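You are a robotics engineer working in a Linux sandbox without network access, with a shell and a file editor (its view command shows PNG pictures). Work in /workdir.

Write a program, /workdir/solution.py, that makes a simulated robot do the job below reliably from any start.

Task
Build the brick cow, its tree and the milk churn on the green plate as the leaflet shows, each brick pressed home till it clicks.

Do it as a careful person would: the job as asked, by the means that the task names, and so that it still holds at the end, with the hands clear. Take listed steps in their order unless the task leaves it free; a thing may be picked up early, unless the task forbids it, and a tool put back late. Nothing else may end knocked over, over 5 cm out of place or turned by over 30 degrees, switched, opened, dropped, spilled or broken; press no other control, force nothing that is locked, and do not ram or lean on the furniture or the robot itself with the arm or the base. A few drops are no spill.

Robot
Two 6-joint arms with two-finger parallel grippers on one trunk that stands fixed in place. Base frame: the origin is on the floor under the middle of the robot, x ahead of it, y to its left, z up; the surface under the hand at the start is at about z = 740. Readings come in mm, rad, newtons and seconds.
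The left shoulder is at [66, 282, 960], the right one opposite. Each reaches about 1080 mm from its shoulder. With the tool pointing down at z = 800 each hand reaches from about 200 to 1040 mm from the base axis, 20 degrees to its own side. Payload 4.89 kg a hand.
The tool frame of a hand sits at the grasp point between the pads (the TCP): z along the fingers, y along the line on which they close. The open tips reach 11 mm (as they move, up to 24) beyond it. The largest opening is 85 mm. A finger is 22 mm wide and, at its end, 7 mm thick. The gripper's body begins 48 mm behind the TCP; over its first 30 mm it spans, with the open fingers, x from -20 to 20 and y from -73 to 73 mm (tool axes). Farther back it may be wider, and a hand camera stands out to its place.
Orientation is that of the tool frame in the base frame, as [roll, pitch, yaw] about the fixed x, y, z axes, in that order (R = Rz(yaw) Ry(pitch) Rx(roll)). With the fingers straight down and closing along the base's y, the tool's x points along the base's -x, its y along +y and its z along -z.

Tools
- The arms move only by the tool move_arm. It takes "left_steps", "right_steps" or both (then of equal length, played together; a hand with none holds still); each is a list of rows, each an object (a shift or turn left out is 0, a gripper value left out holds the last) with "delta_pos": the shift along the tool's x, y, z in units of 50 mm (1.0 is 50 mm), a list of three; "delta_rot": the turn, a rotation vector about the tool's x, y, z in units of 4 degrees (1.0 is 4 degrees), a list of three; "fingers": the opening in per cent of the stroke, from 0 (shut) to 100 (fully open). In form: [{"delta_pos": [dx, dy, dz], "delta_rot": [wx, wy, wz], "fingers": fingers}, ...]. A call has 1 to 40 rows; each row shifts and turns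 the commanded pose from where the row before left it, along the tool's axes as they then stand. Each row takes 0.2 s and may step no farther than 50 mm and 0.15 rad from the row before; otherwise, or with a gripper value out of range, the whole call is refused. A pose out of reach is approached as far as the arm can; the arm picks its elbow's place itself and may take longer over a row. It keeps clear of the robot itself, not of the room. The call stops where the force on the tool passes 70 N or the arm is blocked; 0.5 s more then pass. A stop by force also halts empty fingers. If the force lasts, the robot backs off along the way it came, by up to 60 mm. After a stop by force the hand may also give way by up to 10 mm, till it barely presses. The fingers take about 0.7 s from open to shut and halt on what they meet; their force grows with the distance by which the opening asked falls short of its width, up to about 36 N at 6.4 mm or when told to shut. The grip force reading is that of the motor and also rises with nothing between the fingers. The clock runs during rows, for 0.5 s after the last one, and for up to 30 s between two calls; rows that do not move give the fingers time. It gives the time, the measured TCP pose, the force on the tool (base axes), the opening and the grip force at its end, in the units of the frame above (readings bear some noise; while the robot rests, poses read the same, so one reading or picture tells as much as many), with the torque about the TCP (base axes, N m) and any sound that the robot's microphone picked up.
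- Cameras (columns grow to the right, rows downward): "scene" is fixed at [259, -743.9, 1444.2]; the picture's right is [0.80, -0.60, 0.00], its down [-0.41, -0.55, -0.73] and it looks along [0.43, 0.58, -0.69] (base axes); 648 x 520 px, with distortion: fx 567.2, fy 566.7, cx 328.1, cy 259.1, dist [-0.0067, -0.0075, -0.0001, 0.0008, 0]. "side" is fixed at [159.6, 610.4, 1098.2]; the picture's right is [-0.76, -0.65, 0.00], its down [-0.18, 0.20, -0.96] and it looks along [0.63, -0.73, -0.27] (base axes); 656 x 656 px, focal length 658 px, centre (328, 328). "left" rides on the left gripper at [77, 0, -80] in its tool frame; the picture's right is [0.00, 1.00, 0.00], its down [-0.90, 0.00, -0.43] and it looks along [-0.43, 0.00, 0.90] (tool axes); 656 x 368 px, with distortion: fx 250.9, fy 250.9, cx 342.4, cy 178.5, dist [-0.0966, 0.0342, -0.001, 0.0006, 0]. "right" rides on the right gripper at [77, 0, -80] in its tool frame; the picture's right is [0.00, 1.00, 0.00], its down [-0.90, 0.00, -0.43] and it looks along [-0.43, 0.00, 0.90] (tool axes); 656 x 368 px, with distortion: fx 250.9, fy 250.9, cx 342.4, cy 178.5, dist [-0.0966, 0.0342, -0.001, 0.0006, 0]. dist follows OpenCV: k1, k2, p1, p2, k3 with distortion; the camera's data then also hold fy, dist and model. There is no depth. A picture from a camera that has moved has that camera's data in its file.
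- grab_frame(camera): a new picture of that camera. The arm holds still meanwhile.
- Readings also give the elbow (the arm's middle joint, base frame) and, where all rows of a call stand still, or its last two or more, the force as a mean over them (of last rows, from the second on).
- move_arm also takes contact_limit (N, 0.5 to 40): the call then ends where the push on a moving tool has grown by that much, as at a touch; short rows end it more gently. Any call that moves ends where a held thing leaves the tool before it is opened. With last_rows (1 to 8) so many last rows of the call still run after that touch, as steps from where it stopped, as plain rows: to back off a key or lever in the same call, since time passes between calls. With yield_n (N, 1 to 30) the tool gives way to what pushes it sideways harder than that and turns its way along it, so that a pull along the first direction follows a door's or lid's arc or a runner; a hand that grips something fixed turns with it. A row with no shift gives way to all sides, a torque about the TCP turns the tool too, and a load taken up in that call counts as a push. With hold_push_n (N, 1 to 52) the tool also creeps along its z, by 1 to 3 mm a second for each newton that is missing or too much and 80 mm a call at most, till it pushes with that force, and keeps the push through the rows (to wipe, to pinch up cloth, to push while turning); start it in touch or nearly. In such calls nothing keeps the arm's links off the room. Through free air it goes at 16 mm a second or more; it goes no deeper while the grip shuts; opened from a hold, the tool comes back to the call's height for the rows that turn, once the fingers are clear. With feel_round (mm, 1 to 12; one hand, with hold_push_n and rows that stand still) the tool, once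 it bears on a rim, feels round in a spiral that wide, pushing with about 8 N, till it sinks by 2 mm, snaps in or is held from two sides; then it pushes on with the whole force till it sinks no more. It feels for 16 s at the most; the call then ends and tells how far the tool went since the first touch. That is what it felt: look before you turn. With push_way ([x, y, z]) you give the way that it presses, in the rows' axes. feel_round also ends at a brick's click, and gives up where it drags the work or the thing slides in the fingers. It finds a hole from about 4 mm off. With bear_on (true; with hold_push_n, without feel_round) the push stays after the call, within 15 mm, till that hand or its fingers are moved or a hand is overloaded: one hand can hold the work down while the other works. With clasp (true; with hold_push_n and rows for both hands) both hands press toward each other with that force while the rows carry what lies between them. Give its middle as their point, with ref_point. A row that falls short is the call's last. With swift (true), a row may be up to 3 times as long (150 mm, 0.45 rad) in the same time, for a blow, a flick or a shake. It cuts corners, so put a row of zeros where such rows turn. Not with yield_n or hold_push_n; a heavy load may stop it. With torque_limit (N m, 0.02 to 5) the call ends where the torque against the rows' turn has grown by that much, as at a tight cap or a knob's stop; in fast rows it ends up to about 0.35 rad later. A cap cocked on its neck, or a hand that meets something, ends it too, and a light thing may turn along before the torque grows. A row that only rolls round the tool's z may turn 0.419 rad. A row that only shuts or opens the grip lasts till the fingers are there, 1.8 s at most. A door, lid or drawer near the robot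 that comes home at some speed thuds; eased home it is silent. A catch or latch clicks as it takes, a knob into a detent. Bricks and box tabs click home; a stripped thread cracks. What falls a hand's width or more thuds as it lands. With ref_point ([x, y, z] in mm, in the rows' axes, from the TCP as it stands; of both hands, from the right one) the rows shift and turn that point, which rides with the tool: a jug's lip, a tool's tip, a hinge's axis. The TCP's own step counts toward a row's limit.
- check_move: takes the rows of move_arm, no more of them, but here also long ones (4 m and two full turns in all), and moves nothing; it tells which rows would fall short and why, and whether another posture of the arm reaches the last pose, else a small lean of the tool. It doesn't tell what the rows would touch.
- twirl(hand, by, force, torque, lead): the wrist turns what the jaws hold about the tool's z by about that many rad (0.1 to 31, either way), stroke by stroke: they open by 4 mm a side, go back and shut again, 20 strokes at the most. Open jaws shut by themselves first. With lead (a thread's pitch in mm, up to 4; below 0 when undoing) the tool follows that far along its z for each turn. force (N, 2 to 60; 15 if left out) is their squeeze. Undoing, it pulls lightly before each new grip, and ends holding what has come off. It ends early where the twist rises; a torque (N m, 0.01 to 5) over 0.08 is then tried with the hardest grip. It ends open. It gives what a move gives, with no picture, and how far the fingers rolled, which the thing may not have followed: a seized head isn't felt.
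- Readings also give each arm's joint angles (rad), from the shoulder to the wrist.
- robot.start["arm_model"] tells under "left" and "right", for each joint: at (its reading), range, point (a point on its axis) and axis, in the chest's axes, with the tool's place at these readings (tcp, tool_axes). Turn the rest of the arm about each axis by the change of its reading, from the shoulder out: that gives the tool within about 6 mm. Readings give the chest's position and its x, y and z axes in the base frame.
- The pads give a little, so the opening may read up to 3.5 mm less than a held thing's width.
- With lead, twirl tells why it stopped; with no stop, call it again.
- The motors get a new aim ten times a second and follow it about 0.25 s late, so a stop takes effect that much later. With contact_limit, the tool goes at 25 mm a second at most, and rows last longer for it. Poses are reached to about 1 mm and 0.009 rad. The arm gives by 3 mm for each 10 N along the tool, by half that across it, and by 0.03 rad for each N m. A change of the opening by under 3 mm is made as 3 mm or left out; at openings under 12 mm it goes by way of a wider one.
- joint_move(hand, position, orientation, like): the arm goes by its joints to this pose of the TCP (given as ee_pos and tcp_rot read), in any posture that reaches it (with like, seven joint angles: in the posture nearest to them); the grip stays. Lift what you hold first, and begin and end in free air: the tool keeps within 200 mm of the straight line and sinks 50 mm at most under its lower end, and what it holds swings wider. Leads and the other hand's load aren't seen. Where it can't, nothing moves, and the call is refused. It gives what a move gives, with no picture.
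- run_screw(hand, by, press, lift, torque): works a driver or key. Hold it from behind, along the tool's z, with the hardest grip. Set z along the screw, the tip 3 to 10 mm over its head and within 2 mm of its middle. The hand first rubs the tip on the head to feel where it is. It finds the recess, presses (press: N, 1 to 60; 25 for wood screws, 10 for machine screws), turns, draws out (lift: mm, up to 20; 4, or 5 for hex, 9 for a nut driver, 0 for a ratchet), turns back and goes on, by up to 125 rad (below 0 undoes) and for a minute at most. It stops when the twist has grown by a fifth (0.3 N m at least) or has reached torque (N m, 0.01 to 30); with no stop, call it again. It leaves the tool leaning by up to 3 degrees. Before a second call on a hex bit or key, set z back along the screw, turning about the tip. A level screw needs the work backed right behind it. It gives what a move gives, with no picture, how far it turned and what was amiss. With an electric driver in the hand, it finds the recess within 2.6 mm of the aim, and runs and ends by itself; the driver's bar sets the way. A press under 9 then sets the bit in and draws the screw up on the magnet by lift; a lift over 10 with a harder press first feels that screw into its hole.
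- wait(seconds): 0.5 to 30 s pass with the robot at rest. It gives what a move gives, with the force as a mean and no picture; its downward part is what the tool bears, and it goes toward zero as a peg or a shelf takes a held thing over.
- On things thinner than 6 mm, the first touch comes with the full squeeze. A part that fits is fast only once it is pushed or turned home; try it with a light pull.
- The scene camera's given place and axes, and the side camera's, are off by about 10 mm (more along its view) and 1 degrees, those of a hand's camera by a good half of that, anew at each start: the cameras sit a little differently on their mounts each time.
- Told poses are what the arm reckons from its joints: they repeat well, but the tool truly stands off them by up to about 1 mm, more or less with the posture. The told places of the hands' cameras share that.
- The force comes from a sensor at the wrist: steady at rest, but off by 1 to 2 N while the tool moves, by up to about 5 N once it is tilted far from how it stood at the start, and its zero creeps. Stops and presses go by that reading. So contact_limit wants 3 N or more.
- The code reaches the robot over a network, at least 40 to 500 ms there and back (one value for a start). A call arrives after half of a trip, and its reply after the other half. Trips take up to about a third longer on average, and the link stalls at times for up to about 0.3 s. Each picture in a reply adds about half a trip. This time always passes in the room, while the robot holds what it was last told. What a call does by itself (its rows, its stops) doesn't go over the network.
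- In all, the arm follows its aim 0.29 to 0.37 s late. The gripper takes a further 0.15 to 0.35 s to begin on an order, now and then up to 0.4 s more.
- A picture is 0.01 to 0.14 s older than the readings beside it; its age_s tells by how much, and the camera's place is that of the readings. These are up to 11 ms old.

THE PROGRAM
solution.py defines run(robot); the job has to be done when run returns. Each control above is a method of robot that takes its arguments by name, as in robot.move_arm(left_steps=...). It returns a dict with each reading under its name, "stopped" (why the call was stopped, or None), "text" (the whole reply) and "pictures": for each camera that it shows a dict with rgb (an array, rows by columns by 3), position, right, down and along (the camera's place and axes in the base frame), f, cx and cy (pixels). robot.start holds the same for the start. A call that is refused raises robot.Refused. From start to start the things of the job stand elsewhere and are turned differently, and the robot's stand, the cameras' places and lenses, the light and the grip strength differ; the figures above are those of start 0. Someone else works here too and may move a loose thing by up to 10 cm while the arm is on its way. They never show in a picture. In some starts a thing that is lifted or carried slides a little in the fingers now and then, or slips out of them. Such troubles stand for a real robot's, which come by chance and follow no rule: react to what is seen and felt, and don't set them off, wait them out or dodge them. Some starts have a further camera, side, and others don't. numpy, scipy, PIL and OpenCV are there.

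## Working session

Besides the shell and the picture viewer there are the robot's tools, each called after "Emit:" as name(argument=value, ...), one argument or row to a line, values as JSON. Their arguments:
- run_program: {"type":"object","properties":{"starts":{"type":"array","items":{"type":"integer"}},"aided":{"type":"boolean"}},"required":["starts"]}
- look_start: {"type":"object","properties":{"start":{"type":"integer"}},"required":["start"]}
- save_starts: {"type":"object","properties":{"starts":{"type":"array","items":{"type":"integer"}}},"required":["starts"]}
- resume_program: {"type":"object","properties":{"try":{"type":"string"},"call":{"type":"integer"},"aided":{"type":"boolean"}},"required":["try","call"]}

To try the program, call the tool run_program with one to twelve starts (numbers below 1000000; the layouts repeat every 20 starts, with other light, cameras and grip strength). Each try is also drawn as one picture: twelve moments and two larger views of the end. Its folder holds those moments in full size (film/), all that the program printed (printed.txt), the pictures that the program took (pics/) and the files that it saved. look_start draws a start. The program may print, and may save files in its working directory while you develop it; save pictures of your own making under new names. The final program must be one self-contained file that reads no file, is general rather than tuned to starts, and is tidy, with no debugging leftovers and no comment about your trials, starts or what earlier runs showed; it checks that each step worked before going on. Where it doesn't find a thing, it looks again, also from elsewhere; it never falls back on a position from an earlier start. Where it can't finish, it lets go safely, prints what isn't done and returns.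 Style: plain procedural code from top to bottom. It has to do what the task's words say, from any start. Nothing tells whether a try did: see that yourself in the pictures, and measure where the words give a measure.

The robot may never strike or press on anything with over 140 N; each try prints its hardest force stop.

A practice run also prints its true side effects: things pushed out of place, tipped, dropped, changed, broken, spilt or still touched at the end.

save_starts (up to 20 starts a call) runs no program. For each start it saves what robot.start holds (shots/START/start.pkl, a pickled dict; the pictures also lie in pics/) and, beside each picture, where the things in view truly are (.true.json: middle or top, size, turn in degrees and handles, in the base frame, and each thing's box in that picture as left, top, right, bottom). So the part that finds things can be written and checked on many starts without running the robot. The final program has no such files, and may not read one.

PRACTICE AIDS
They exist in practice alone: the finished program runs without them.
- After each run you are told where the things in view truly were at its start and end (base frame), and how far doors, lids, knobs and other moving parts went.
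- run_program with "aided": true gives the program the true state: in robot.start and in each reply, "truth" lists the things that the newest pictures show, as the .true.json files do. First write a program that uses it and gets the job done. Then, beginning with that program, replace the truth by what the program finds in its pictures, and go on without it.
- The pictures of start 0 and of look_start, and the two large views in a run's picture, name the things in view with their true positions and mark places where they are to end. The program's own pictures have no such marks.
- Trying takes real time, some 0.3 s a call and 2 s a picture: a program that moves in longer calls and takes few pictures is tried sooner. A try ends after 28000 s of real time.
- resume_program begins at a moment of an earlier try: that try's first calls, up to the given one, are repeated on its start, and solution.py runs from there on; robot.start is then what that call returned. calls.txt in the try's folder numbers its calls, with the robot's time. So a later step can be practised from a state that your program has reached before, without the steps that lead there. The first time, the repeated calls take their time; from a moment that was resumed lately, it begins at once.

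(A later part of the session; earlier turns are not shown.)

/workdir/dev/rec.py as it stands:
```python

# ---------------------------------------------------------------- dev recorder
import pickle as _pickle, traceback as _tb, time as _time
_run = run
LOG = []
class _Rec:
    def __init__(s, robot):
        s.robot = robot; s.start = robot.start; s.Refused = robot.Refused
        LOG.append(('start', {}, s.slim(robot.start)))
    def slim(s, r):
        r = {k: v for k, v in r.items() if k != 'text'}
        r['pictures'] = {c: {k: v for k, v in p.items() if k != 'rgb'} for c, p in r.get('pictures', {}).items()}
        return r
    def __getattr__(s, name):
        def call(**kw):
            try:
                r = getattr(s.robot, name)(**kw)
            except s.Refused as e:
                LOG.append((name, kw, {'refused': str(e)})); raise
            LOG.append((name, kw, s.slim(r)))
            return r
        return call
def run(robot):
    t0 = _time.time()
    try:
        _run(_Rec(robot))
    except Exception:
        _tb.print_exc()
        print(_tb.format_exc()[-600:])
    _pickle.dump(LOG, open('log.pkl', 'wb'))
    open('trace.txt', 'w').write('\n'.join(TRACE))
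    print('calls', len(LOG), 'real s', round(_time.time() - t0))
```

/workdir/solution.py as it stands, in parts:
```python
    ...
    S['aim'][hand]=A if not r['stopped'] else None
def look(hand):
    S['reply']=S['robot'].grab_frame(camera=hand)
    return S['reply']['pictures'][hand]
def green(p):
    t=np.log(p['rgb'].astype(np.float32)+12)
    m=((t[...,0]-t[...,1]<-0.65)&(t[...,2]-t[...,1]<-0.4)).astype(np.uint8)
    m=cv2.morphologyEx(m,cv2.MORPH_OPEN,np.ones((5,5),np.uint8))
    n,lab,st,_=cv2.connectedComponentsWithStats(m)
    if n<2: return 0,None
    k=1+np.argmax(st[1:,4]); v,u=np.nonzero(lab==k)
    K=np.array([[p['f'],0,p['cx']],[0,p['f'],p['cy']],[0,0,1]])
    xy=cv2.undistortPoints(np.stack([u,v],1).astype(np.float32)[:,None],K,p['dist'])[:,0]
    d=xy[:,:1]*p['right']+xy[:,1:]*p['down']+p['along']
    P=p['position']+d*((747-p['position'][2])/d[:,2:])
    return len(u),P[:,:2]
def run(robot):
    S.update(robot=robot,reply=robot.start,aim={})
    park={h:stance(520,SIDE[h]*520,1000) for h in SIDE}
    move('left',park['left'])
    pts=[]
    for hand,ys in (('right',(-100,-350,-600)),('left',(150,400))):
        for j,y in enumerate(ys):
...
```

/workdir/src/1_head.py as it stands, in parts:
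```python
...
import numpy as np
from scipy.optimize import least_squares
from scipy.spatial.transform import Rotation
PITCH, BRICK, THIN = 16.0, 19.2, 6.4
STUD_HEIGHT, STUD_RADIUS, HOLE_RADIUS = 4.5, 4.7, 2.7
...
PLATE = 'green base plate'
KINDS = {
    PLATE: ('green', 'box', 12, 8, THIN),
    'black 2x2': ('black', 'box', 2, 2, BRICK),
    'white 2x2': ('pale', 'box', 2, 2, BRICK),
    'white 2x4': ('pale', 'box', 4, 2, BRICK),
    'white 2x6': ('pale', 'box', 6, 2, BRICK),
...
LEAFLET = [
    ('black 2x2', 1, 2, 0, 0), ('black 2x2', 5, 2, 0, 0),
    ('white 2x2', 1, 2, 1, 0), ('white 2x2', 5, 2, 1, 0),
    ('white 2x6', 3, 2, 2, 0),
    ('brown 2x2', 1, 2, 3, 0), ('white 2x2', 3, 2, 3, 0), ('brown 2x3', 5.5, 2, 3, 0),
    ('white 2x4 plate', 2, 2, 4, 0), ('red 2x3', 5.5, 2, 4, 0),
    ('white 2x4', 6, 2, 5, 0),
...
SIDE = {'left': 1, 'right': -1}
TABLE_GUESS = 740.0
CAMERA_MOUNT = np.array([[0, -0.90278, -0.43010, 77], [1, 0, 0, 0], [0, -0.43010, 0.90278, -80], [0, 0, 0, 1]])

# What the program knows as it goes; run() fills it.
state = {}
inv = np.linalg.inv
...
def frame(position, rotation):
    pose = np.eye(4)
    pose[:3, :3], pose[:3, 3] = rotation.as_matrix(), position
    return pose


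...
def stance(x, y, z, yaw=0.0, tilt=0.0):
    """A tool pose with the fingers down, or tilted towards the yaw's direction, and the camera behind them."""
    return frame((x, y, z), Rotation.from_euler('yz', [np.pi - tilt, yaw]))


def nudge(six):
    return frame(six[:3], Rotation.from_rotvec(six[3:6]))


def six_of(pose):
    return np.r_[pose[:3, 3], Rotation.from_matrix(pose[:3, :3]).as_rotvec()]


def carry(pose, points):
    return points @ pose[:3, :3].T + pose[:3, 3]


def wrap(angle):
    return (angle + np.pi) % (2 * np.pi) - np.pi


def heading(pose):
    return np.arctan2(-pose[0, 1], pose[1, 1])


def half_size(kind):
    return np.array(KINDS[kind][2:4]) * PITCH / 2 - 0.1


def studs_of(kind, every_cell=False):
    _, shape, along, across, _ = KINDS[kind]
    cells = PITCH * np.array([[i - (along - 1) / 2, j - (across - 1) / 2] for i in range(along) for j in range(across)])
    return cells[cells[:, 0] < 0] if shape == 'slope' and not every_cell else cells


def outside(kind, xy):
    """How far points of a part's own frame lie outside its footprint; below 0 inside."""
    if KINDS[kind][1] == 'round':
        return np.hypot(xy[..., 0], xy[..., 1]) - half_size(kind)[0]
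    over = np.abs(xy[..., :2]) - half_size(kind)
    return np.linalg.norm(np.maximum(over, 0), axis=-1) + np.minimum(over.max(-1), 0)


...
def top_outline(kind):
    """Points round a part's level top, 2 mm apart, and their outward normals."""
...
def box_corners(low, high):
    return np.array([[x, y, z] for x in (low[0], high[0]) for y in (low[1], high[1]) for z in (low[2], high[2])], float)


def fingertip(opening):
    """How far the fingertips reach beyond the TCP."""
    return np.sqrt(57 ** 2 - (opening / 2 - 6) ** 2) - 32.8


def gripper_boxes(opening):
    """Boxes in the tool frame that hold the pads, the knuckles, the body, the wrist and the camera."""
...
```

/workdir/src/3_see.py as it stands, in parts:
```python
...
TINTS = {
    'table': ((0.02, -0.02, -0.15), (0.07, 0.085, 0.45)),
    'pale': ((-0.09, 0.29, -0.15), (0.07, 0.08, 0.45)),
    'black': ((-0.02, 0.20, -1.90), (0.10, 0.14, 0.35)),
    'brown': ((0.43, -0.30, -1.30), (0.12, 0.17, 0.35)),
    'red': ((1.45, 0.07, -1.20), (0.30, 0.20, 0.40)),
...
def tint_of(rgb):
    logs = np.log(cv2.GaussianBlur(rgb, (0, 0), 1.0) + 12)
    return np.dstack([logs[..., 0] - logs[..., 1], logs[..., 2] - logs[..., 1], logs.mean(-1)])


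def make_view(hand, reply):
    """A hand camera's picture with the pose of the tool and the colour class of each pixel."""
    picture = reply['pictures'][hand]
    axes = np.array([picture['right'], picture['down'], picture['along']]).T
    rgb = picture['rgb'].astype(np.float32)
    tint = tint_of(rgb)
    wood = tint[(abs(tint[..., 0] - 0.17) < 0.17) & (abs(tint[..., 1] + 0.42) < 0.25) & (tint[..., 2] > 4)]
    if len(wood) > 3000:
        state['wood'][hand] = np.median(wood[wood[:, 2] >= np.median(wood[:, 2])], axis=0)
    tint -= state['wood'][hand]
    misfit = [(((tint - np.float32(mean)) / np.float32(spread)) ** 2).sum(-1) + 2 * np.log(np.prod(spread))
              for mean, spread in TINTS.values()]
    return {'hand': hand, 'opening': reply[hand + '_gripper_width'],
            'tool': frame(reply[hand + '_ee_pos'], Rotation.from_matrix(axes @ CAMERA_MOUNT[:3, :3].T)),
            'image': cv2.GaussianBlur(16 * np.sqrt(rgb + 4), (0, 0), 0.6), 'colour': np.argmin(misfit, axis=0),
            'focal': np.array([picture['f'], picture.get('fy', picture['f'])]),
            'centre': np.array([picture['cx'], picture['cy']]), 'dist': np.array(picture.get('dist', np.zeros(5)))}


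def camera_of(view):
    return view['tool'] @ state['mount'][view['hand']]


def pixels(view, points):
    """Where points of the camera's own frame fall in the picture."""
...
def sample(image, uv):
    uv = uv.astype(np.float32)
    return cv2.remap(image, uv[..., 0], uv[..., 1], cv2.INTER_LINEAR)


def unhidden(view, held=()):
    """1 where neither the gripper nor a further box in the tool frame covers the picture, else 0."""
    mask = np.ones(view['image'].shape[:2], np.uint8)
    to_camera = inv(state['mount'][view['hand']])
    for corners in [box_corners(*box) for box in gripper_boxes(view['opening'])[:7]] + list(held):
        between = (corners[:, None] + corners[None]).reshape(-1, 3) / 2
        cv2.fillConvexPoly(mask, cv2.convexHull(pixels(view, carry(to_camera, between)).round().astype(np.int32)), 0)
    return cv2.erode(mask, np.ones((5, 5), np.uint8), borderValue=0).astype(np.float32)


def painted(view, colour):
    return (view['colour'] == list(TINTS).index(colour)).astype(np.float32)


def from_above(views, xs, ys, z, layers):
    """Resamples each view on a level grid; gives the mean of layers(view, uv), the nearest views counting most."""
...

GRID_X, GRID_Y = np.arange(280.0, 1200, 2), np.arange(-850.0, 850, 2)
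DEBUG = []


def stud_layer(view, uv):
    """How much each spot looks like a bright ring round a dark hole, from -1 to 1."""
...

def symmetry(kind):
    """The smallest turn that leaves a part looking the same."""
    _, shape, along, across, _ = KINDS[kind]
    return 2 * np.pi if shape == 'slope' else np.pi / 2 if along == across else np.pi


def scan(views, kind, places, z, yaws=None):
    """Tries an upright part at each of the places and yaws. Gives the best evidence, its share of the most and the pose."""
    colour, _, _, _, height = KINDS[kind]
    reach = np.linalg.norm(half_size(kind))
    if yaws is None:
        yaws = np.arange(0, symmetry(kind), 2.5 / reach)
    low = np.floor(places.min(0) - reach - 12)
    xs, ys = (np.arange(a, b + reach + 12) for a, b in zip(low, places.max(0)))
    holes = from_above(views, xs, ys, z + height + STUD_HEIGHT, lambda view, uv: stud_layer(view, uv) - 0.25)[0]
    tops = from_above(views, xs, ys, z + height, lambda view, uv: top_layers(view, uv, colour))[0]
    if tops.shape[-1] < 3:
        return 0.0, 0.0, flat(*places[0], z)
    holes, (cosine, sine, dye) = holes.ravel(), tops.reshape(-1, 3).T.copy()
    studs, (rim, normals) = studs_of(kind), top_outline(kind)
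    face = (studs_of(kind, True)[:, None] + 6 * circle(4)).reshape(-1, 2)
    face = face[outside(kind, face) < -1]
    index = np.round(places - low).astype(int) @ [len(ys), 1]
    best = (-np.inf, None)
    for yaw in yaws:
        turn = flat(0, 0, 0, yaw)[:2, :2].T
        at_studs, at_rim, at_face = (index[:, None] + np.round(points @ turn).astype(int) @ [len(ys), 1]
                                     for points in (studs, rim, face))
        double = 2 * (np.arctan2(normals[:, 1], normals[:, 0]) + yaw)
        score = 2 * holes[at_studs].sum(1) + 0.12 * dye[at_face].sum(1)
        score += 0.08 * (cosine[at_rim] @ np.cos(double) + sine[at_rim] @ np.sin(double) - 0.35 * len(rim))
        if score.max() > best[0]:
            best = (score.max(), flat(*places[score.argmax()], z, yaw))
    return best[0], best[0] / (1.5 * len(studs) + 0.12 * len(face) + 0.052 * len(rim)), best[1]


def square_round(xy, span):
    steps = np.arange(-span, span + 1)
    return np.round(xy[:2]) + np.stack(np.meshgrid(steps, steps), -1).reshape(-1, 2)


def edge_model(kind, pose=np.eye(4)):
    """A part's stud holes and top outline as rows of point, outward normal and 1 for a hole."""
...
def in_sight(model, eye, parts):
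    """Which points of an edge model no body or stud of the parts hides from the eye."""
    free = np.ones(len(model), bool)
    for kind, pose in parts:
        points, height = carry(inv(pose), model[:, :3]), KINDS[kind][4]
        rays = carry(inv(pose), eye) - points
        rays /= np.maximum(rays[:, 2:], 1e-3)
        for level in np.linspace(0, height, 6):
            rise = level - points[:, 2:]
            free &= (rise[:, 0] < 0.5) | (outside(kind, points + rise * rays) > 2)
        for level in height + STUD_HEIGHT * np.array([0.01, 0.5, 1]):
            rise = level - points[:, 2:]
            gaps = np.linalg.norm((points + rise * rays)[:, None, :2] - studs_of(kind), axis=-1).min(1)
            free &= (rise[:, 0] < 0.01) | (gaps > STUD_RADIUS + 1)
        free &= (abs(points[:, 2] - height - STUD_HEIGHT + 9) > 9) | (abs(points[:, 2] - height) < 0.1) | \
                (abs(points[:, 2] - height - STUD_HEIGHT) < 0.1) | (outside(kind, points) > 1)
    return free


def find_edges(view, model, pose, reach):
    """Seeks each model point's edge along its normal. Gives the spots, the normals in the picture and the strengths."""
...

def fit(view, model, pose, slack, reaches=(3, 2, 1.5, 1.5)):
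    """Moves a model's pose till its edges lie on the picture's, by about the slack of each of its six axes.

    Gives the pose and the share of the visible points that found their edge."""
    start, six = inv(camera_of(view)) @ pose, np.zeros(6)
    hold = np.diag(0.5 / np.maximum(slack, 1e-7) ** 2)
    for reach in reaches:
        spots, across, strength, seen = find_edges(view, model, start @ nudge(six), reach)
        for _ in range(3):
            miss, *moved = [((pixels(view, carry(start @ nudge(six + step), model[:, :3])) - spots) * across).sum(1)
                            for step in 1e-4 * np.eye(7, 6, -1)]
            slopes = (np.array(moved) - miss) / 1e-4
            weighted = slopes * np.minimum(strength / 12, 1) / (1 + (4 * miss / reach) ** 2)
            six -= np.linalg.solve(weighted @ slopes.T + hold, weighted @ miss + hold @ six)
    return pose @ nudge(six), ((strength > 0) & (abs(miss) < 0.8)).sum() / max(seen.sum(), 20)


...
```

View /workdir/pics/a.png

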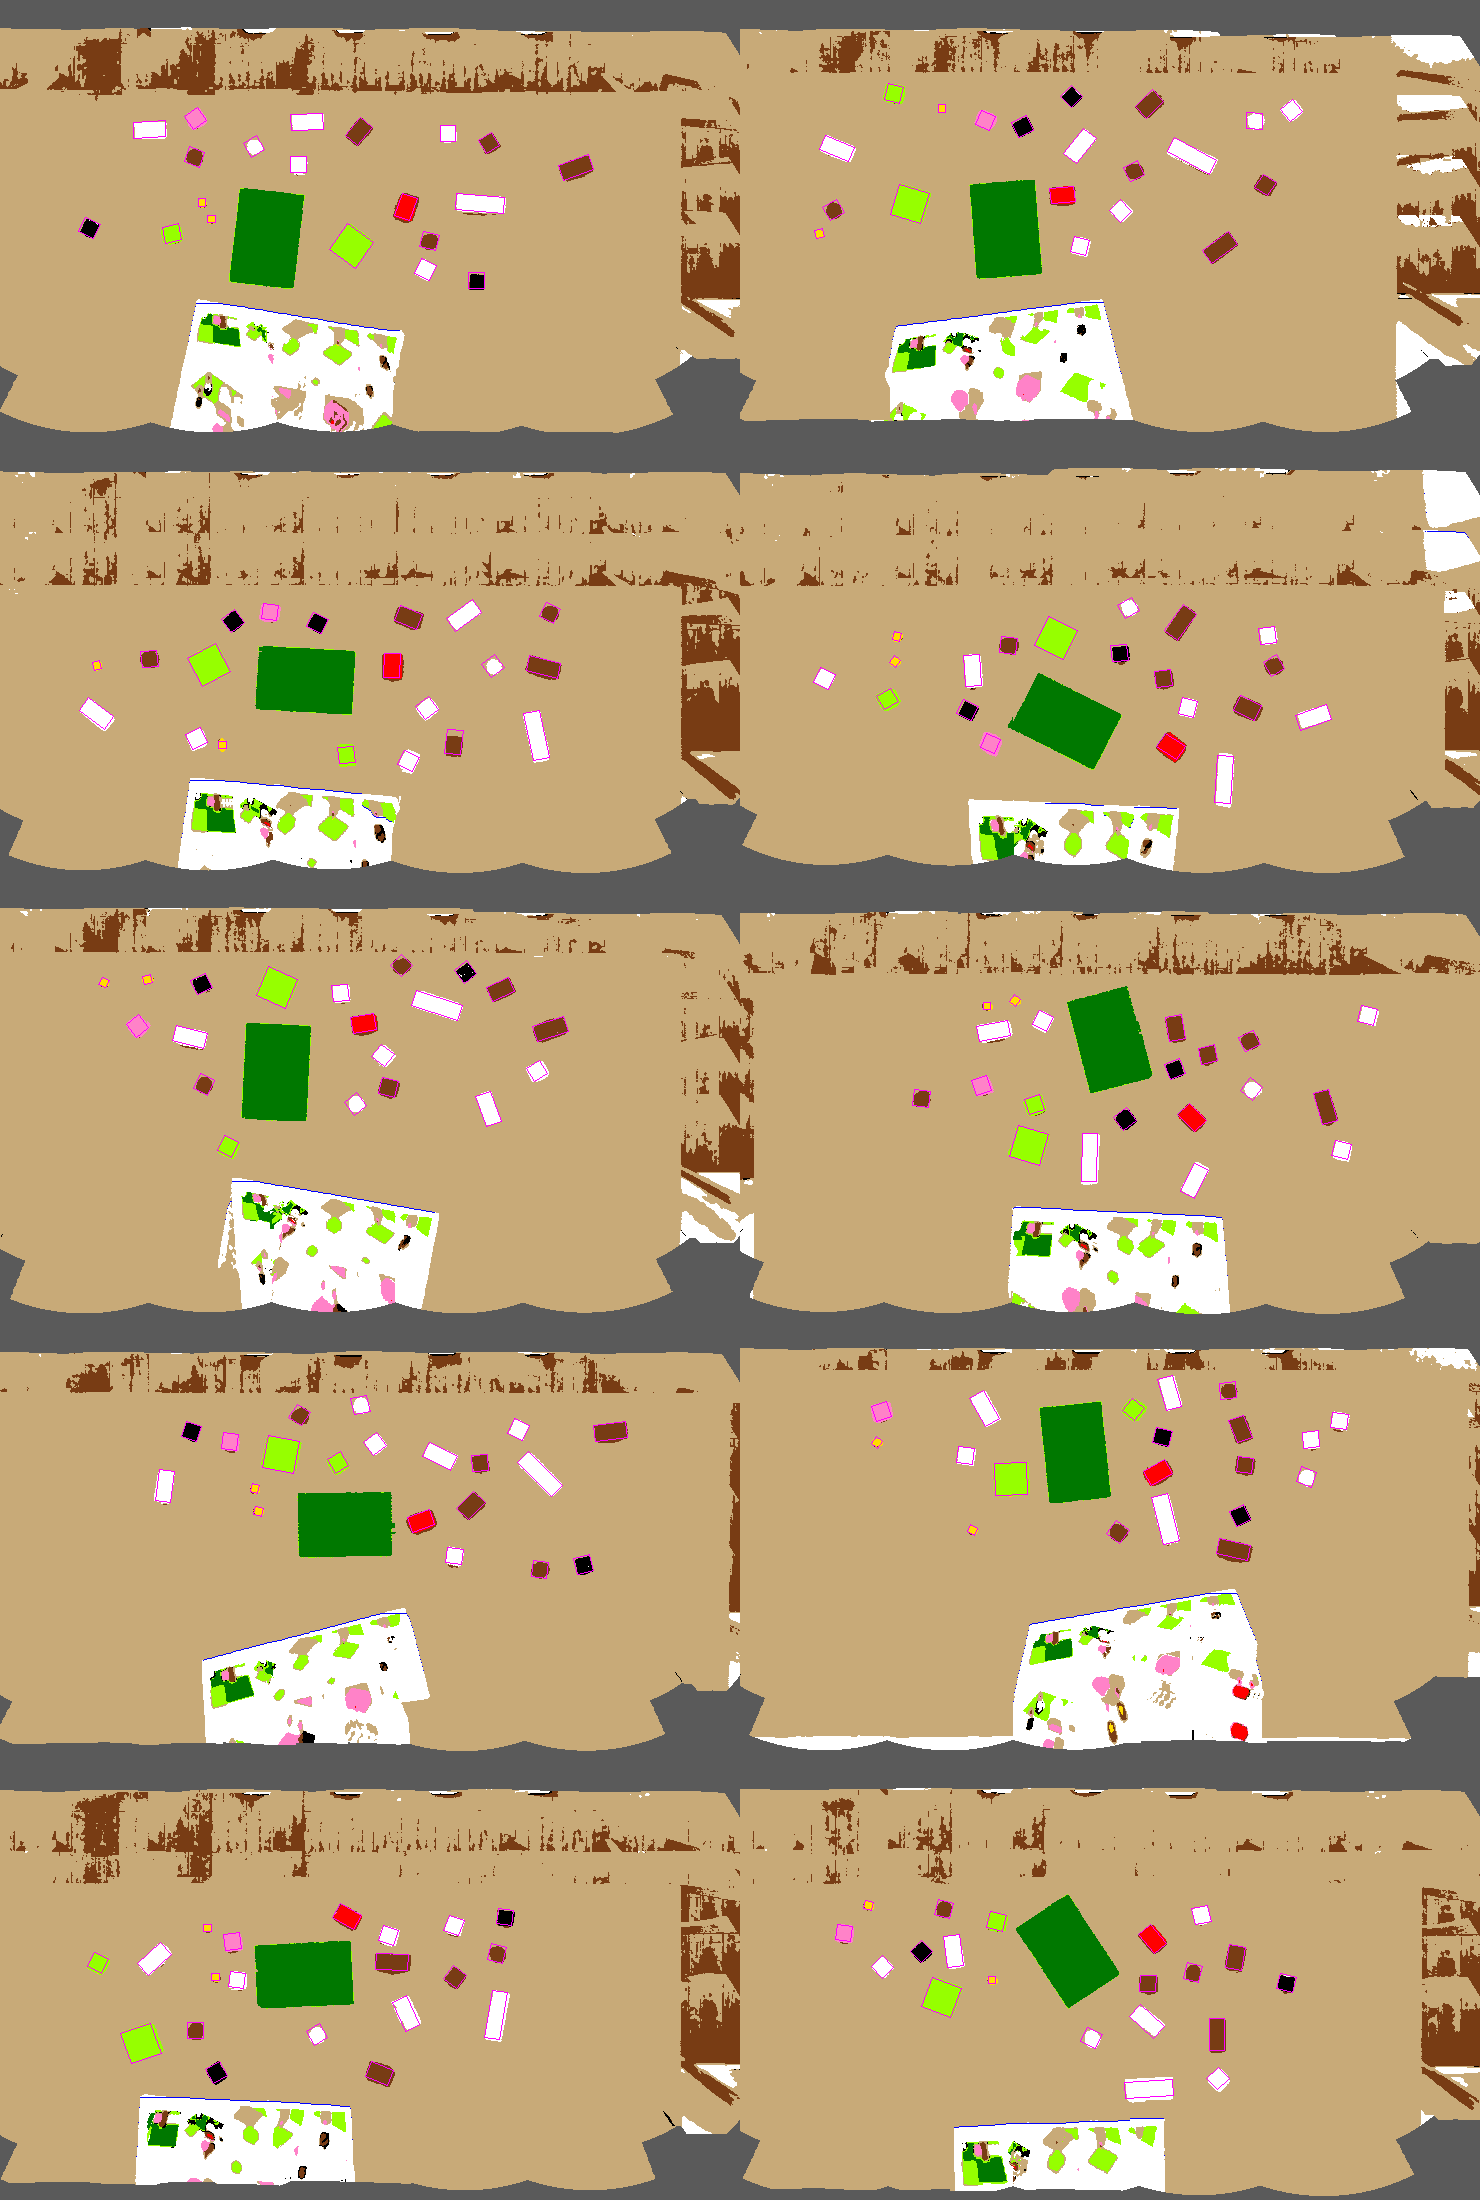

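```bash
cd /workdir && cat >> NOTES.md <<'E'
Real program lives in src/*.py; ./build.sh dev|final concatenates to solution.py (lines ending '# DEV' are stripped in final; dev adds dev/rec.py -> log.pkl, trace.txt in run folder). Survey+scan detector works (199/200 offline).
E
cat > build.sh <<'E'
#!/bin/bash
cd /workdir
if [ "$1" = final ]; then cat src/[1-9]_*.py | grep -v '# DEV$' > solution.py
else (cat src/[1-9]_*.py dev/trace.py dev/rec.py; [ -n "$2" ] && cat "$2") > solution.py; fi
python3 -m py_compile solution.py && wc -l solution.py
E
chmod +x build.sh
cat > dev/trace.py <<'E'

TRACE = []
def trace(*a):
    def f(x):
        if isinstance(x, np.ndarray): return '[' + ' '.join('%.2f' % v for v in x.ravel()) + ']'
        if isinstance(x, (float, np.floating)): return '%.2f' % x
        return str(x)
    TRACE.append('%d|%d ' % (len(LOG) - 1, state['reply']['clock']) + ' '.join(f(x) for x in a))
    if a[0].startswith('!'): print(TRACE[-1])
def deg6(T): return six_of(T) * [1, 1, 1, 57.3, 57.3, 57.3]
E
python3 - <<'E'
s=open('/workdir/src/1_head.py').read()
s=s.replace("""    ('white 2x4 plate', 2, 2, 4, 0), ('red 2x3', 5.5, 2, 4, 0),""","""    ('red 2x3', 5.5, 2, 4, 0), ('white 2x4 plate', 2, 2, 4, 0),""")
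s=s.replace("from scipy.optimize import least_squares","from scipy.optimize import least_squares, linear_sum_assignment")
s=s.replace('''def fingertip(opening):''','''def part_corners(kind, pose):
    return carry(pose, box_corners((*-half_size(kind), 0), (*half_size(kind), KINDS[kind][4] + STUD_HEIGHT)))


def box_skin(low, high, spacing):
    axes = [np.linspace(a, b, 2 + int(abs(b - a) / spacing)) for a, b in zip(low, high)]
    grid = np.stack(np.meshgrid(*axes), -1).reshape(-1, 3)
    return grid[((grid == low) | (grid == high)).any(1)]


def fingertip(opening):''')
s=s.replace('''def studs_of(''','''def symmetry(kind):
    """The smallest turn that leaves a part looking the same."""
    _, shape, along, across, _ = KINDS[kind]
    return 2 * np.pi if shape == 'slope' else np.pi / 2 if along == across else np.pi


def studs_of(''')
s=s.replace("TABLE_GUESS = 740.0\n","TABLE_GUESS = 740.0\nGRID_X, GRID_Y = np.arange(280.0, 1200, 2), np.arange(-850.0, 850, 2)\n")
s+='''
def built_parts():
    return [(kind, state['plate'] @ seat) for kind, seat in state['built']]


def obstacles(without=None):
    """All that stands on the table, as kinds and poses; a thing not recognised stands as a cluster of pegs."""
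    things = [(part['kind'], part['pose']) for part in state['loose'] if part is not without]
    things += [('yellow round', flat(*cell, state['table'] + 13)) for cells in state['strays'] for cell in cells[::25]]
    return things + ([] if state['plate'] is None else [(PLATE, state['plate'])] + built_parts())


def hand_skin(opening, held=None):
    """Points all over the gripper, and over the part that it holds, in the tool frame."""
    opening = round(opening)
    if opening not in state['skins']:
        state['skins'][opening] = np.vstack([box_skin(*box, 3 if i < 2 else 8) for i, box in enumerate(gripper_boxes(opening))])
    if held is None:
        return state['skins'][opening]
    half = half_size(held['kind'])
    return np.vstack([state['skins'][opening], carry(held['grip'], box_skin((*-half, 0), (*half, 1), 6))])


def clearance(pose, skin, things):
    """The room between these points of the tool and the things or the leaning leaflet; room above counts threefold."""
    points = carry(pose, skin)
    foot = state['foot'][np.searchsorted(GRID_Y[:-1], points[:, 1])]
    room = (foot + 0.55 * (points[:, 2] - state['table']) - points[:, 0]).min() - 6
    for kind, place in things:
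        top = place[2, 3] + KINDS[kind][4]
        if np.hypot(*(place - pose)[:2, 3]) < 170 + half_size(kind)[0] and top > pose[2, 3] - 80:
            low = points[points[:, 2] < top + 15]
            if len(low):
                beside, above = outside(kind, carry(inv(place), low)), 3 * (low[:, 2] - top)
                room = min(room, np.maximum(beside, above).min(), np.maximum(beside + 3.2, above - 3 * STUD_HEIGHT).min())
    return room

'''
open('/workdir/src/1_head.py','w').write(s)
E
cat > src/2_arm.py <<'E'

# ---------------------------------------------------------------- the arms

def arm_span(hand, pose):
    """How far the upper arm and forearm have to stretch for this tool pose, and which way the arm then points."""
    wrist = pose[:3, 3] - 242.2 * pose[:3, 2] - (60, 420 * SIDE[hand], 960)
    azimuth = np.arctan2(wrist[1], wrist[0]) + SIDE[hand] * np.arcsin(134 / max(np.hypot(*wrist[:2]), 134))
    normal = np.array([-np.sin(azimuth), np.cos(azimuth), 0])
    link = np.cross(pose[:3, 2], normal)
    joint = wrist - 100 * link / np.linalg.norm(link)
    return np.linalg.norm(joint - (joint @ normal) * normal), azimuth


def reachable(hand, pose):
    span, azimuth = arm_span(hand, pose)
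    return 250 < span < 805 and abs(wrap(heading(pose) - azimuth)) < 2.7 and SIDE[hand] * pose[1, 3] > -270


def drawn_in(hand, pose):
    """The pose, shifted towards the shoulder as far as the arm's length asks."""
    while arm_span(hand, pose)[0] > 804:
        azimuth = arm_span(hand, pose)[1]
        pose = flat(-3 * np.cos(azimuth), -3 * np.sin(azimuth), 0) @ pose
    return pose


def raised(pose, by):
    return flat(0, 0, by) @ pose


def reading(hand, name):
    return state['reply'][f'{hand}_{name}']


def tool(hand):
    return frame(reading(hand, 'ee_pos'), Rotation.from_euler('xyz', reading(hand, 'tcp_rot')))


def between(hand, start, goal, step=45):
    """Poses along the straight way, one for each row, turning the way round that the wrist allows."""
    yaws = [azimuth + wrap(heading(pose) - azimuth) for pose in (start, goal) for azimuth in [arm_span(hand, pose)[1]]]
    first, last = (flat(0, 0, 0, -yaw) @ pose for yaw, pose in zip(yaws, (start, goal)))
    lean, shift, turn = six_of(inv(first) @ last)[3:], (goal - start)[:3, 3], yaws[1] - yaws[0]
    count = int(max(np.linalg.norm(shift) / step, np.hypot(turn, np.linalg.norm(lean)) / 0.135)) + 1
    return [flat(*(start[:3, 3] + t * shift), yaws[0] + t * turn)
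            @ frame((0, 0, 0), Rotation.from_matrix(first[:3, :3]) * Rotation.from_rotvec(t * lean))
            for t in np.arange(1, count + 1) / count]


def send(hand, rows, **limits):
    """Plays rows, 40 to a call. False if a call was stopped."""
    for first in range(0, len(rows), 40):
        state['reply'] = state['robot'].move_arm(**{hand + '_steps': rows[first:first + 40]}, **limits)
        if state['reply'].get('heard') or state['reply']['stopped']: trace('reply', state['reply'].get('heard'), state['reply']['stopped'])  # DEV
        if state['reply']['stopped']:
            state['aim'][hand] = tool(hand)
            return False
    return True


def move(hand, *goals, opening=None, pressing=False, step=45, **limits):
    """Goes through the poses in straight lines. The rows count from the last aim, which a pressing tool lags behind."""
    poses = [state['aim'][hand]]
    for goal in goals:
        poses += between(hand, poses[-1], goal, step)
    rows = [{'delta_pos': (six[:3] / 50).tolist(), 'delta_rot': (np.degrees(six[3:]) / 4).tolist()}
            for six in (six_of(inv(a) @ b) for a, b in zip(poses, poses[1:]))]
    if opening is not None:
        rows[0]['fingers'] = min(100.0, opening / 0.851)
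    state['aim'][hand] = goals[-1]
    if not send(hand, rows + [{}], **limits):
        return False
    miss = six_of(inv(goals[-1]) @ tool(hand))
    arrived = np.linalg.norm(miss[:3]) < 2.5 and np.linalg.norm(miss[3:]) < 0.03
    if not pressing:
        state['aim'][hand] = goals[-1] @ nudge(miss / 2 if arrived else miss)
        if not arrived: trace('!missed', hand, miss, goals[-1][:3, 3], state['reply']['text'][-200:] if 'text' in state['reply'] else '')  # DEV
    return arrived or pressing


def set_fingers(hand, opening):
    send(hand, [{'fingers': min(100.0, opening / 0.851)}])
    return reading(hand, 'gripper_width')


def holding():
    """Whether the fingers still have the part between them."""
    held = state['held']
    return held is not None and abs(reading(held['hand'], 'gripper_width') - held['width']) < 4


def travel(hand, goal, opening=None):
    """Up, across and down to the goal, as low as all that stands on the table allows."""
    if hand != state['busy']:
        park()
        state['busy'] = hand
    skin = hand_skin(max(reading(hand, 'gripper_width'), opening or 0), state['held'])
    things = obstacles()
    for _ in range(2):
        start = state['aim'][hand]
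        for height in state['table'] + np.arange(55, 330, 15):
            way = [drawn_in(hand, raised(pose, max(0, height - pose[2, 3]))) for pose in (start, goal)]
            if all(clearance(pose, skin, things) > 20 for pose in way[:1] + between(hand, *way, 20)):
                break
        if way[0][2, 3] > start[2, 3] + 1 and opening is not None:
            move(hand, way.pop(0))
        way = [pose for pose in way if min(abs(pose - end).max() for end in (start, goal)) > 1]
        if move(hand, *way, goal, opening=opening):
            return True
        if state['held'] is not None and not holding():
            break
    return False


def park():
    hand = state['busy']
    if hand is not None:
        travel(hand, stance(500, 540 * SIDE[hand], 1000))
    state['busy'] = None

E
python3 - <<'E'
s=open('/workdir/src/3_see.py').read()
a=s.index('def make_view'); b=s.index('def camera_of')
s=s[:a]+'''def look(hand):
    """Takes a picture and keeps with it the pose of the tool and the colour class of each pixel."""
    picture = state['robot'].grab_frame(camera=hand)['pictures'][hand]
    axes = np.array([picture['right'], picture['down'], picture['along']]).T
    rgb = picture['rgb'].astype(np.float32)
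    tint = tint_of(rgb)
    wood = tint[(abs(tint[..., 0] - 0.17) < 0.17) & (abs(tint[..., 1] + 0.42) < 0.25) & (tint[..., 2] > 4)]
    if len(wood) > 3000:
        state['wood'][hand] = np.median(wood[wood[:, 2] >= np.median(wood[:, 2])], axis=0)
    tint -= state['wood'][hand]
    misfit = [(((tint - np.float32(mean)) / np.float32(spread)) ** 2).sum(-1) + 2 * np.log(np.prod(spread))
              for mean, spread in TINTS.values()]
    view = {'hand': hand, 'opening': reading(hand, 'gripper_width'),
            'tool': frame(reading(hand, 'ee_pos'), Rotation.from_matrix(axes @ CAMERA_MOUNT[:3, :3].T)),
            'image': cv2.GaussianBlur(16 * np.sqrt(rgb + 4), (0, 0), 0.6), 'colour': np.uint8(np.argmin(misfit, axis=0)),
            'focal': np.array([picture['f'], picture.get('fy', picture['f'])]),
            'centre': np.array([picture['cx'], picture['cy']]), 'dist': np.array(picture.get('dist', np.zeros(5)))}
    return masked(view)


'''+s[b:]
a=s.index('def unhidden'); b=s.index('def painted')
s=s[:a]+'''def masked(view, parts=()):
    """The view, with all that the gripper and these parts cover marked as unseen."""
    mask = np.ones(view['colour'].shape, np.uint8)
    boxes = [carry(view['tool'], box_corners(*box)) for box in gripper_boxes(view['opening'])[:7]]
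    for corners in boxes + [part_corners(*part) for part in parts]:
        points = carry(inv(camera_of(view)), (corners[:, None] + corners[None]).reshape(-1, 3) / 2)
        if points[:, 2].min() > 0:
            cv2.fillConvexPoly(mask, cv2.convexHull(pixels(view, points).round().astype(np.int32)), 0)
    return {**view, 'seen': cv2.erode(mask, np.ones((5, 5), np.uint8), borderValue=0).astype(np.float32)}


'''+s[b:]
s=s.replace("GRID_X, GRID_Y = np.arange(280.0, 1200, 2), np.arange(-850.0, 850, 2)\nDEBUG = []\n\n\n","")
a=s.index('def symmetry'); b=s.index('def scan')
s=s[:a]+s[b:]
s=s.replace('''"""Tries an upright part at each of the places and yaws. Gives the best evidence, its share of the most and the pose."""''','''"""Tries an upright part at each place and yaw. Gives the best one's merit, its share of full evidence and its pose."""''')
s=s.replace('''    return best[0], best[0] / (1.5 * len(studs) + 0.12 * len(face) + 0.052 * len(rim)), best[1]''','''    share = max(best[0], 0) / (1.5 * len(studs) + 0.12 * len(face) + 0.052 * len(rim))
    return best[0] * share, share, best[1]''')
a=s.index("        free &= (abs(points[:, 2] - height - STUD_HEIGHT + 9)"); b=s.index("    return free")
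s=s[:a]+s[b:]
a=s.index('def fit(view')
s=s[:a]+'''def fit(view, parts, pivot, slack, reaches=(3, 2, 1.5, 1.5), within=np.inf, behind=()):
    """Moves the parts as one till their edges lie on the picture's, by about the slack of each of the pivot's six axes.

    Gives that move about the pivot, and the share of the visible points that found their edge.
    Two further unknowns take up how much the blur widens holes and outlines."""
    parts, behind = ([(kind, inv(pivot) @ pose) for kind, pose in group] for group in (parts, behind))
    start = inv(camera_of(view)) @ pivot
    model = np.vstack([edge_model(*part) for part in parts])
    model = model[np.linalg.norm(model[:, :3], axis=1) < within]
    model = model[in_sight(model, inv(start)[:3, 3], parts + behind)]
    unknowns, widening = np.zeros(8), np.array([model[:, 6], 1 - model[:, 6]])
    if len(model) < 8:
        return unknowns[:6], 0.0
    hold = np.diag(0.5 / np.maximum([*slack, 0.3, 0.3], 1e-7) ** 2)
    for reach in reaches:
        spots, across, strength, seen = find_edges(view, model, start @ nudge(unknowns), reach)
        for _ in range(3):
            miss, *moved = [((pixels(view, carry(start @ nudge(unknowns + step), model[:, :3])) - spots) * across).sum(1)
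                            for step in 1e-4 * np.eye(7, 8, -1)]
            slopes = np.vstack([(np.array(moved) - miss) / 1e-4, widening])
            miss += unknowns[6:] @ widening
            weighted = slopes * np.minimum(strength / 12, 1) / (1 + (4 * miss / reach) ** 2)
            unknowns -= np.linalg.solve(weighted @ slopes.T + hold, weighted @ miss + hold @ unknowns)
    return unknowns[:6], ((strength > 0) & (abs(miss) < 0.8)).sum() / max(seen.sum(), 20)


def colour_layers(view, uv):
    return np.dstack([sample(painted(view, colour), uv) for colour in TINTS])


def colour_map(views):
    """The colour that most views give to each cell of the table's grid; -1 where none sees it."""
    shares, weights = from_above(views, GRID_X, GRID_Y, state['table'] + 12, colour_layers)
    return np.where(weights > 0, shares.argmax(-1), -1)


def patches(mask, least):
    """The cells of each connected patch of the grid that covers at least so many square mm, the largest first."""
    count, labels, stats, _ = cv2.connectedComponentsWithStats(np.uint8(mask))
    found = [np.nonzero(labels == k) for k in range(1, count) if 4 * stats[k, 4] >= least]
    return sorted((np.c_[GRID_X[i], GRID_Y[j]] for i, j in found), key=len, reverse=True)


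def cell_of(xy):
    return np.searchsorted(GRID_X[:-1], xy[..., 0]), np.searchsorted(GRID_Y[:-1], xy[..., 1])


def plate_in(colours):
    """The rough pose of a green patch of the plate's size, or None."""
    for cells in patches(colours == list(TINTS).index('green'), 12000):
        middle, sides, angle = cv2.minAreaRect(np.float32(cells))
        if abs(np.sort(sides)[::-1] - 2 * half_size(PLATE)).max() < 25:
            return flat(*middle, state['table'], np.radians(angle + 90 * (sides[1] > sides[0])))
    return None


def leaflet_foot(colours):
    """For each y of the grid, the x at which the leaflet or the wall begins."""
    solid = np.uint8((colours > 0) & (colours != list(TINTS).index('brown')))
    cv2.fillConvexPoly(solid, cv2.convexHull(np.int32(cell_of(part_corners(PLATE, state['plate']))[::-1]).T.copy()), 0)
    solid = cv2.morphologyEx(solid, cv2.MORPH_CLOSE, np.ones((3, 3)))
    cv2.drawContours(solid, cv2.findContours(solid, cv2.RETR_EXTERNAL, cv2.CHAIN_APPROX_SIMPLE)[0], -1, 1, -1)
    foot = np.full(len(GRID_Y), 2 * GRID_X[-1])
    for cells in patches(cv2.morphologyEx(solid, cv2.MORPH_OPEN, np.ones((25, 25)), borderValue=0), 10000):
        if np.ptp(cells[:, 1]) > 280 and cells[:, 0].mean() > state['plate'][0, 3]:
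            np.minimum.at(foot, cell_of(cells)[1], cells[:, 0])
    return cv2.erode(foot[None], np.ones((1, 21)))[0]


def middles(kind, cells):
    """The spots, 1 mm apart, that lie deep enough in a patch to be the middle of such a part."""
    low = cells.min(0) - 6
    mask = np.zeros(np.int32(cells.max(0) - low + 7), np.uint8)
    mask[tuple(np.int32(cells - low).T)] = 1
    mask = cv2.morphologyEx(cv2.dilate(mask, np.ones((3, 3))), cv2.MORPH_CLOSE, np.ones((7, 7)))
    return low + np.argwhere(cv2.distanceTransform(mask, cv2.DIST_L2, 3) > 0.6 * half_size(kind).min())


def readings_of(views, colour, cells):
    """Splits a patch into parts. For each, gives the merit and pose of every kind that it could be."""
    found = []
    while len(cells) > 30:
        tries = {kind: scan(views, kind, places, state['table']) for kind in KINDS if KINDS[kind][0] == colour
                 for places in [middles(kind, cells)] if len(places)}
        tries = {kind: (merit, pose) for kind, (merit, share, pose) in tries.items() if share > 0.3}
        if not tries:
            break
        best = max(tries, key=lambda kind: tries[kind][0])
        merit, to_part = tries[best][0], inv(tries[best][1])
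        found.append({kind: one for kind, one in tries.items()
                      if one[0] > 0.7 * merit and outside(best, (to_part @ one[1])[:2, 3]) < 0})
        cells = cells[outside(best, carry(to_part, np.c_[cells, np.full(len(cells), state['table'])])) > 6]
    return found


def take_stock(views):
    """Renews the list of loose parts in the area that the views show well."""
    views = [masked(view, built_parts()) for view in views]
    colours = colour_map(views)
    shown = cv2.erode(cv2.morphologyEx(np.uint8(colours >= 0), cv2.MORPH_CLOSE, np.ones((61, 61))), np.ones((25, 25))) > 0
    state['loose'] = [part for part in state['loose'] if not shown[cell_of(part['pose'][:2, 3])]]
    state['strays'] = [cells for cells in state['strays'] if not shown[cell_of(cells.mean(0))]]
    found, unknown = [], []
    for index, colour in list(enumerate(TINTS))[1:-1]:
        mask = np.uint8((colours == index) & (GRID_X[:, None] < state['foot']))
        for cells in patches(cv2.morphologyEx(mask, cv2.MORPH_OPEN, np.ones((4, 4))), 120):
            if len(cells) < 2500 and shown[cell_of(cells.mean(0))]:
                here = readings_of(views, colour, cells)
                found += here
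                unknown += [] if here else [cells]
    wanted = [kind for kind, *_ in LEAFLET[len(state['built']):]]
    for part in state['loose']:
        wanted.remove(part['kind'])
    merits = np.array([[one.get(kind, (0,))[0] for kind in wanted] for one in found]).reshape(len(found), len(wanted))
    for row, column in zip(*linear_sum_assignment(merits, maximize=True)):
        if merits[row, column] > 0:
            state['loose'].append({'kind': wanted[column], 'pose': found[row][wanted[column]][1]})
    if state['safe area'] is None and state['loose']:
        corners = np.vstack([part_corners(*thing) for thing in obstacles()])
        state['safe area'] = cv2.convexHull(np.float32(corners[:, :2]))
    state['strays'] += [cells for cells in unknown if state['safe area'] is not None and len(cells) > 50
                        and cv2.pointPolygonTest(state['safe area'], cells.mean(0).tolist(), True) > -10]
    trace('stock', len(found), len(state['loose']), 'of', 20 - len(state['built']), 'strays', [(c.mean(0).round().tolist(), len(c)) for c in state['strays']])  # DEV

'''
open('/workdir/src/3_see.py','w').write(s)
E
cat > src/4_survey.py <<'E'

# ---------------------------------------------------------------- looking round

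def survey_height():
    return max([state['table'] + 190] + [pose[2, 3] + 80 for _, pose in built_parts()])


def survey(shift=0):
    """Pictures of the whole table in front of the robot, each hand taking its own side."""
    views = []
    columns = [('right', -100), ('right', -350), ('right', -600), ('left', 150), ('left', 400)]
    for number, (hand, y) in enumerate(columns):
        rows = [(470, 0), (590, 0), (710, 0), (830, 0), (830, 0.4)]
        for x, tilt in rows[::-1] if number % 2 else rows:
            if travel(hand, drawn_in(hand, stance(x - abs(shift), y + 2 * shift, survey_height(), 0, tilt))):
                views.append(look(hand))
    return views


def views_round(xy):
    """Pictures of the table round a spot."""
    hand = state['busy']
    if hand is None or SIDE[hand] * xy[1] < -150 or arm_span(hand, stance(*xy, 800))[0] > 840:
        hand = 'left' if xy[1] > 0 else 'right'
    views = []
    for dx, dy in ((-70, -80), (40, -80), (150, -80), (150, 80), (40, 80), (-70, 80)):
        pose = drawn_in(hand, stance(np.clip(xy[0] + dx, 430, 880), xy[1] + dy, survey_height(), 0, 0.3 * (xy[0] + dx > 880)))
        if clearance(pose, hand_skin(85, state['held']), []) > 10 and travel(hand, pose):
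            views.append(look(hand))
    return views


def calibrate(hand):
    """Finds how the hand's camera sits from pictures of the plate's studs. Gives the plate's pose, or None."""
    plate, views, sightings = state['plate'], [], []
    azimuth = arm_span(hand, stance(*plate[:2, 3], 850))[1]
    for yaw, tilt, distance in ((0, 0, 200), (1.1, 0, 170), (1.1, 0.4, 190), (0, 0.4, 170),
                                (0, -0.3, 190), (-1.1, 0, 170), (-1.1, 0.4, 190)):
        pose = stance(0, 0, 0, azimuth + yaw, tilt)
        pose[:3, 3] = plate[:3, 3] - carry(pose @ CAMERA_MOUNT, np.array([0, -0.2, 1]) * (distance + 7))
        pose = drawn_in(hand, pose)
        while clearance(pose, hand_skin(85), obstacles()) < 25:
            pose = drawn_in(hand, raised(pose, 10))
        if travel(hand, pose):
            views.append(look(hand))
            sightings.append(max((scan(views[-1:], PLATE, square_round(plate[:2, 3], 18), plate[2, 3] + dz,
                                       heading(plate) + np.radians([-3, -1.5, 0, 1.5, 3])) for dz in range(-15, 16, 5)),
                                 key=lambda found: found[0])[2])
    if len(views) < 5:
        return None
    for _ in range(2):
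        seen = [inv(camera_of(view)) @ pose @ nudge(fit(view, [(PLATE, pose)], pose, (10, 10, 10, 0.1, 0.1, 0.1), (4, 3, 2, 2, 1.5, 1.5))[0])
                for view, pose in zip(views, sightings)]

        def misses(both):
            return np.concatenate([six_of(inv(plate @ nudge(both[6:])) @ view['tool'] @ CAMERA_MOUNT @ nudge(both) @ pose)
                                   * (1, 1, 0.5, 60, 60, 150) for view, pose in zip(views, seen)])

        best = least_squares(misses, np.zeros(12), loss='soft_l1', f_scale=0.3, x_scale=(1, 1, 1, 0.01, 0.01, 0.01) * 2)
        state['mount'][hand], plate = CAMERA_MOUNT @ nudge(best.x), plate @ nudge(best.x[6:])
        views, sightings = [masked(view) for view in views], [plate] * len(views)
    trace('calibrated', hand, deg6(nudge(best.x)), 'plate', deg6(plate), 'worst', abs(best.fun).reshape(-1, 6).max(1))  # DEV
    if (abs(best.fun).reshape(-1, 6).max(1) > 0.9).sum() < 2:
        return plate
    state['mount'][hand] = CAMERA_MOUNT
    return None


def get_ready():
    """Surveys the table, calibrates both cameras and lists the loose parts. False if the plate isn't found."""
    state['busy'] = 'left'
    for shift in (0, 50, -50):
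        state['plate'] = None
        views = survey(shift)
        colours = colour_map(views)
        state['plate'] = plate_in(colours)
        if state['plate'] is None:
            continue
        state['foot'] = leaflet_foot(colours)
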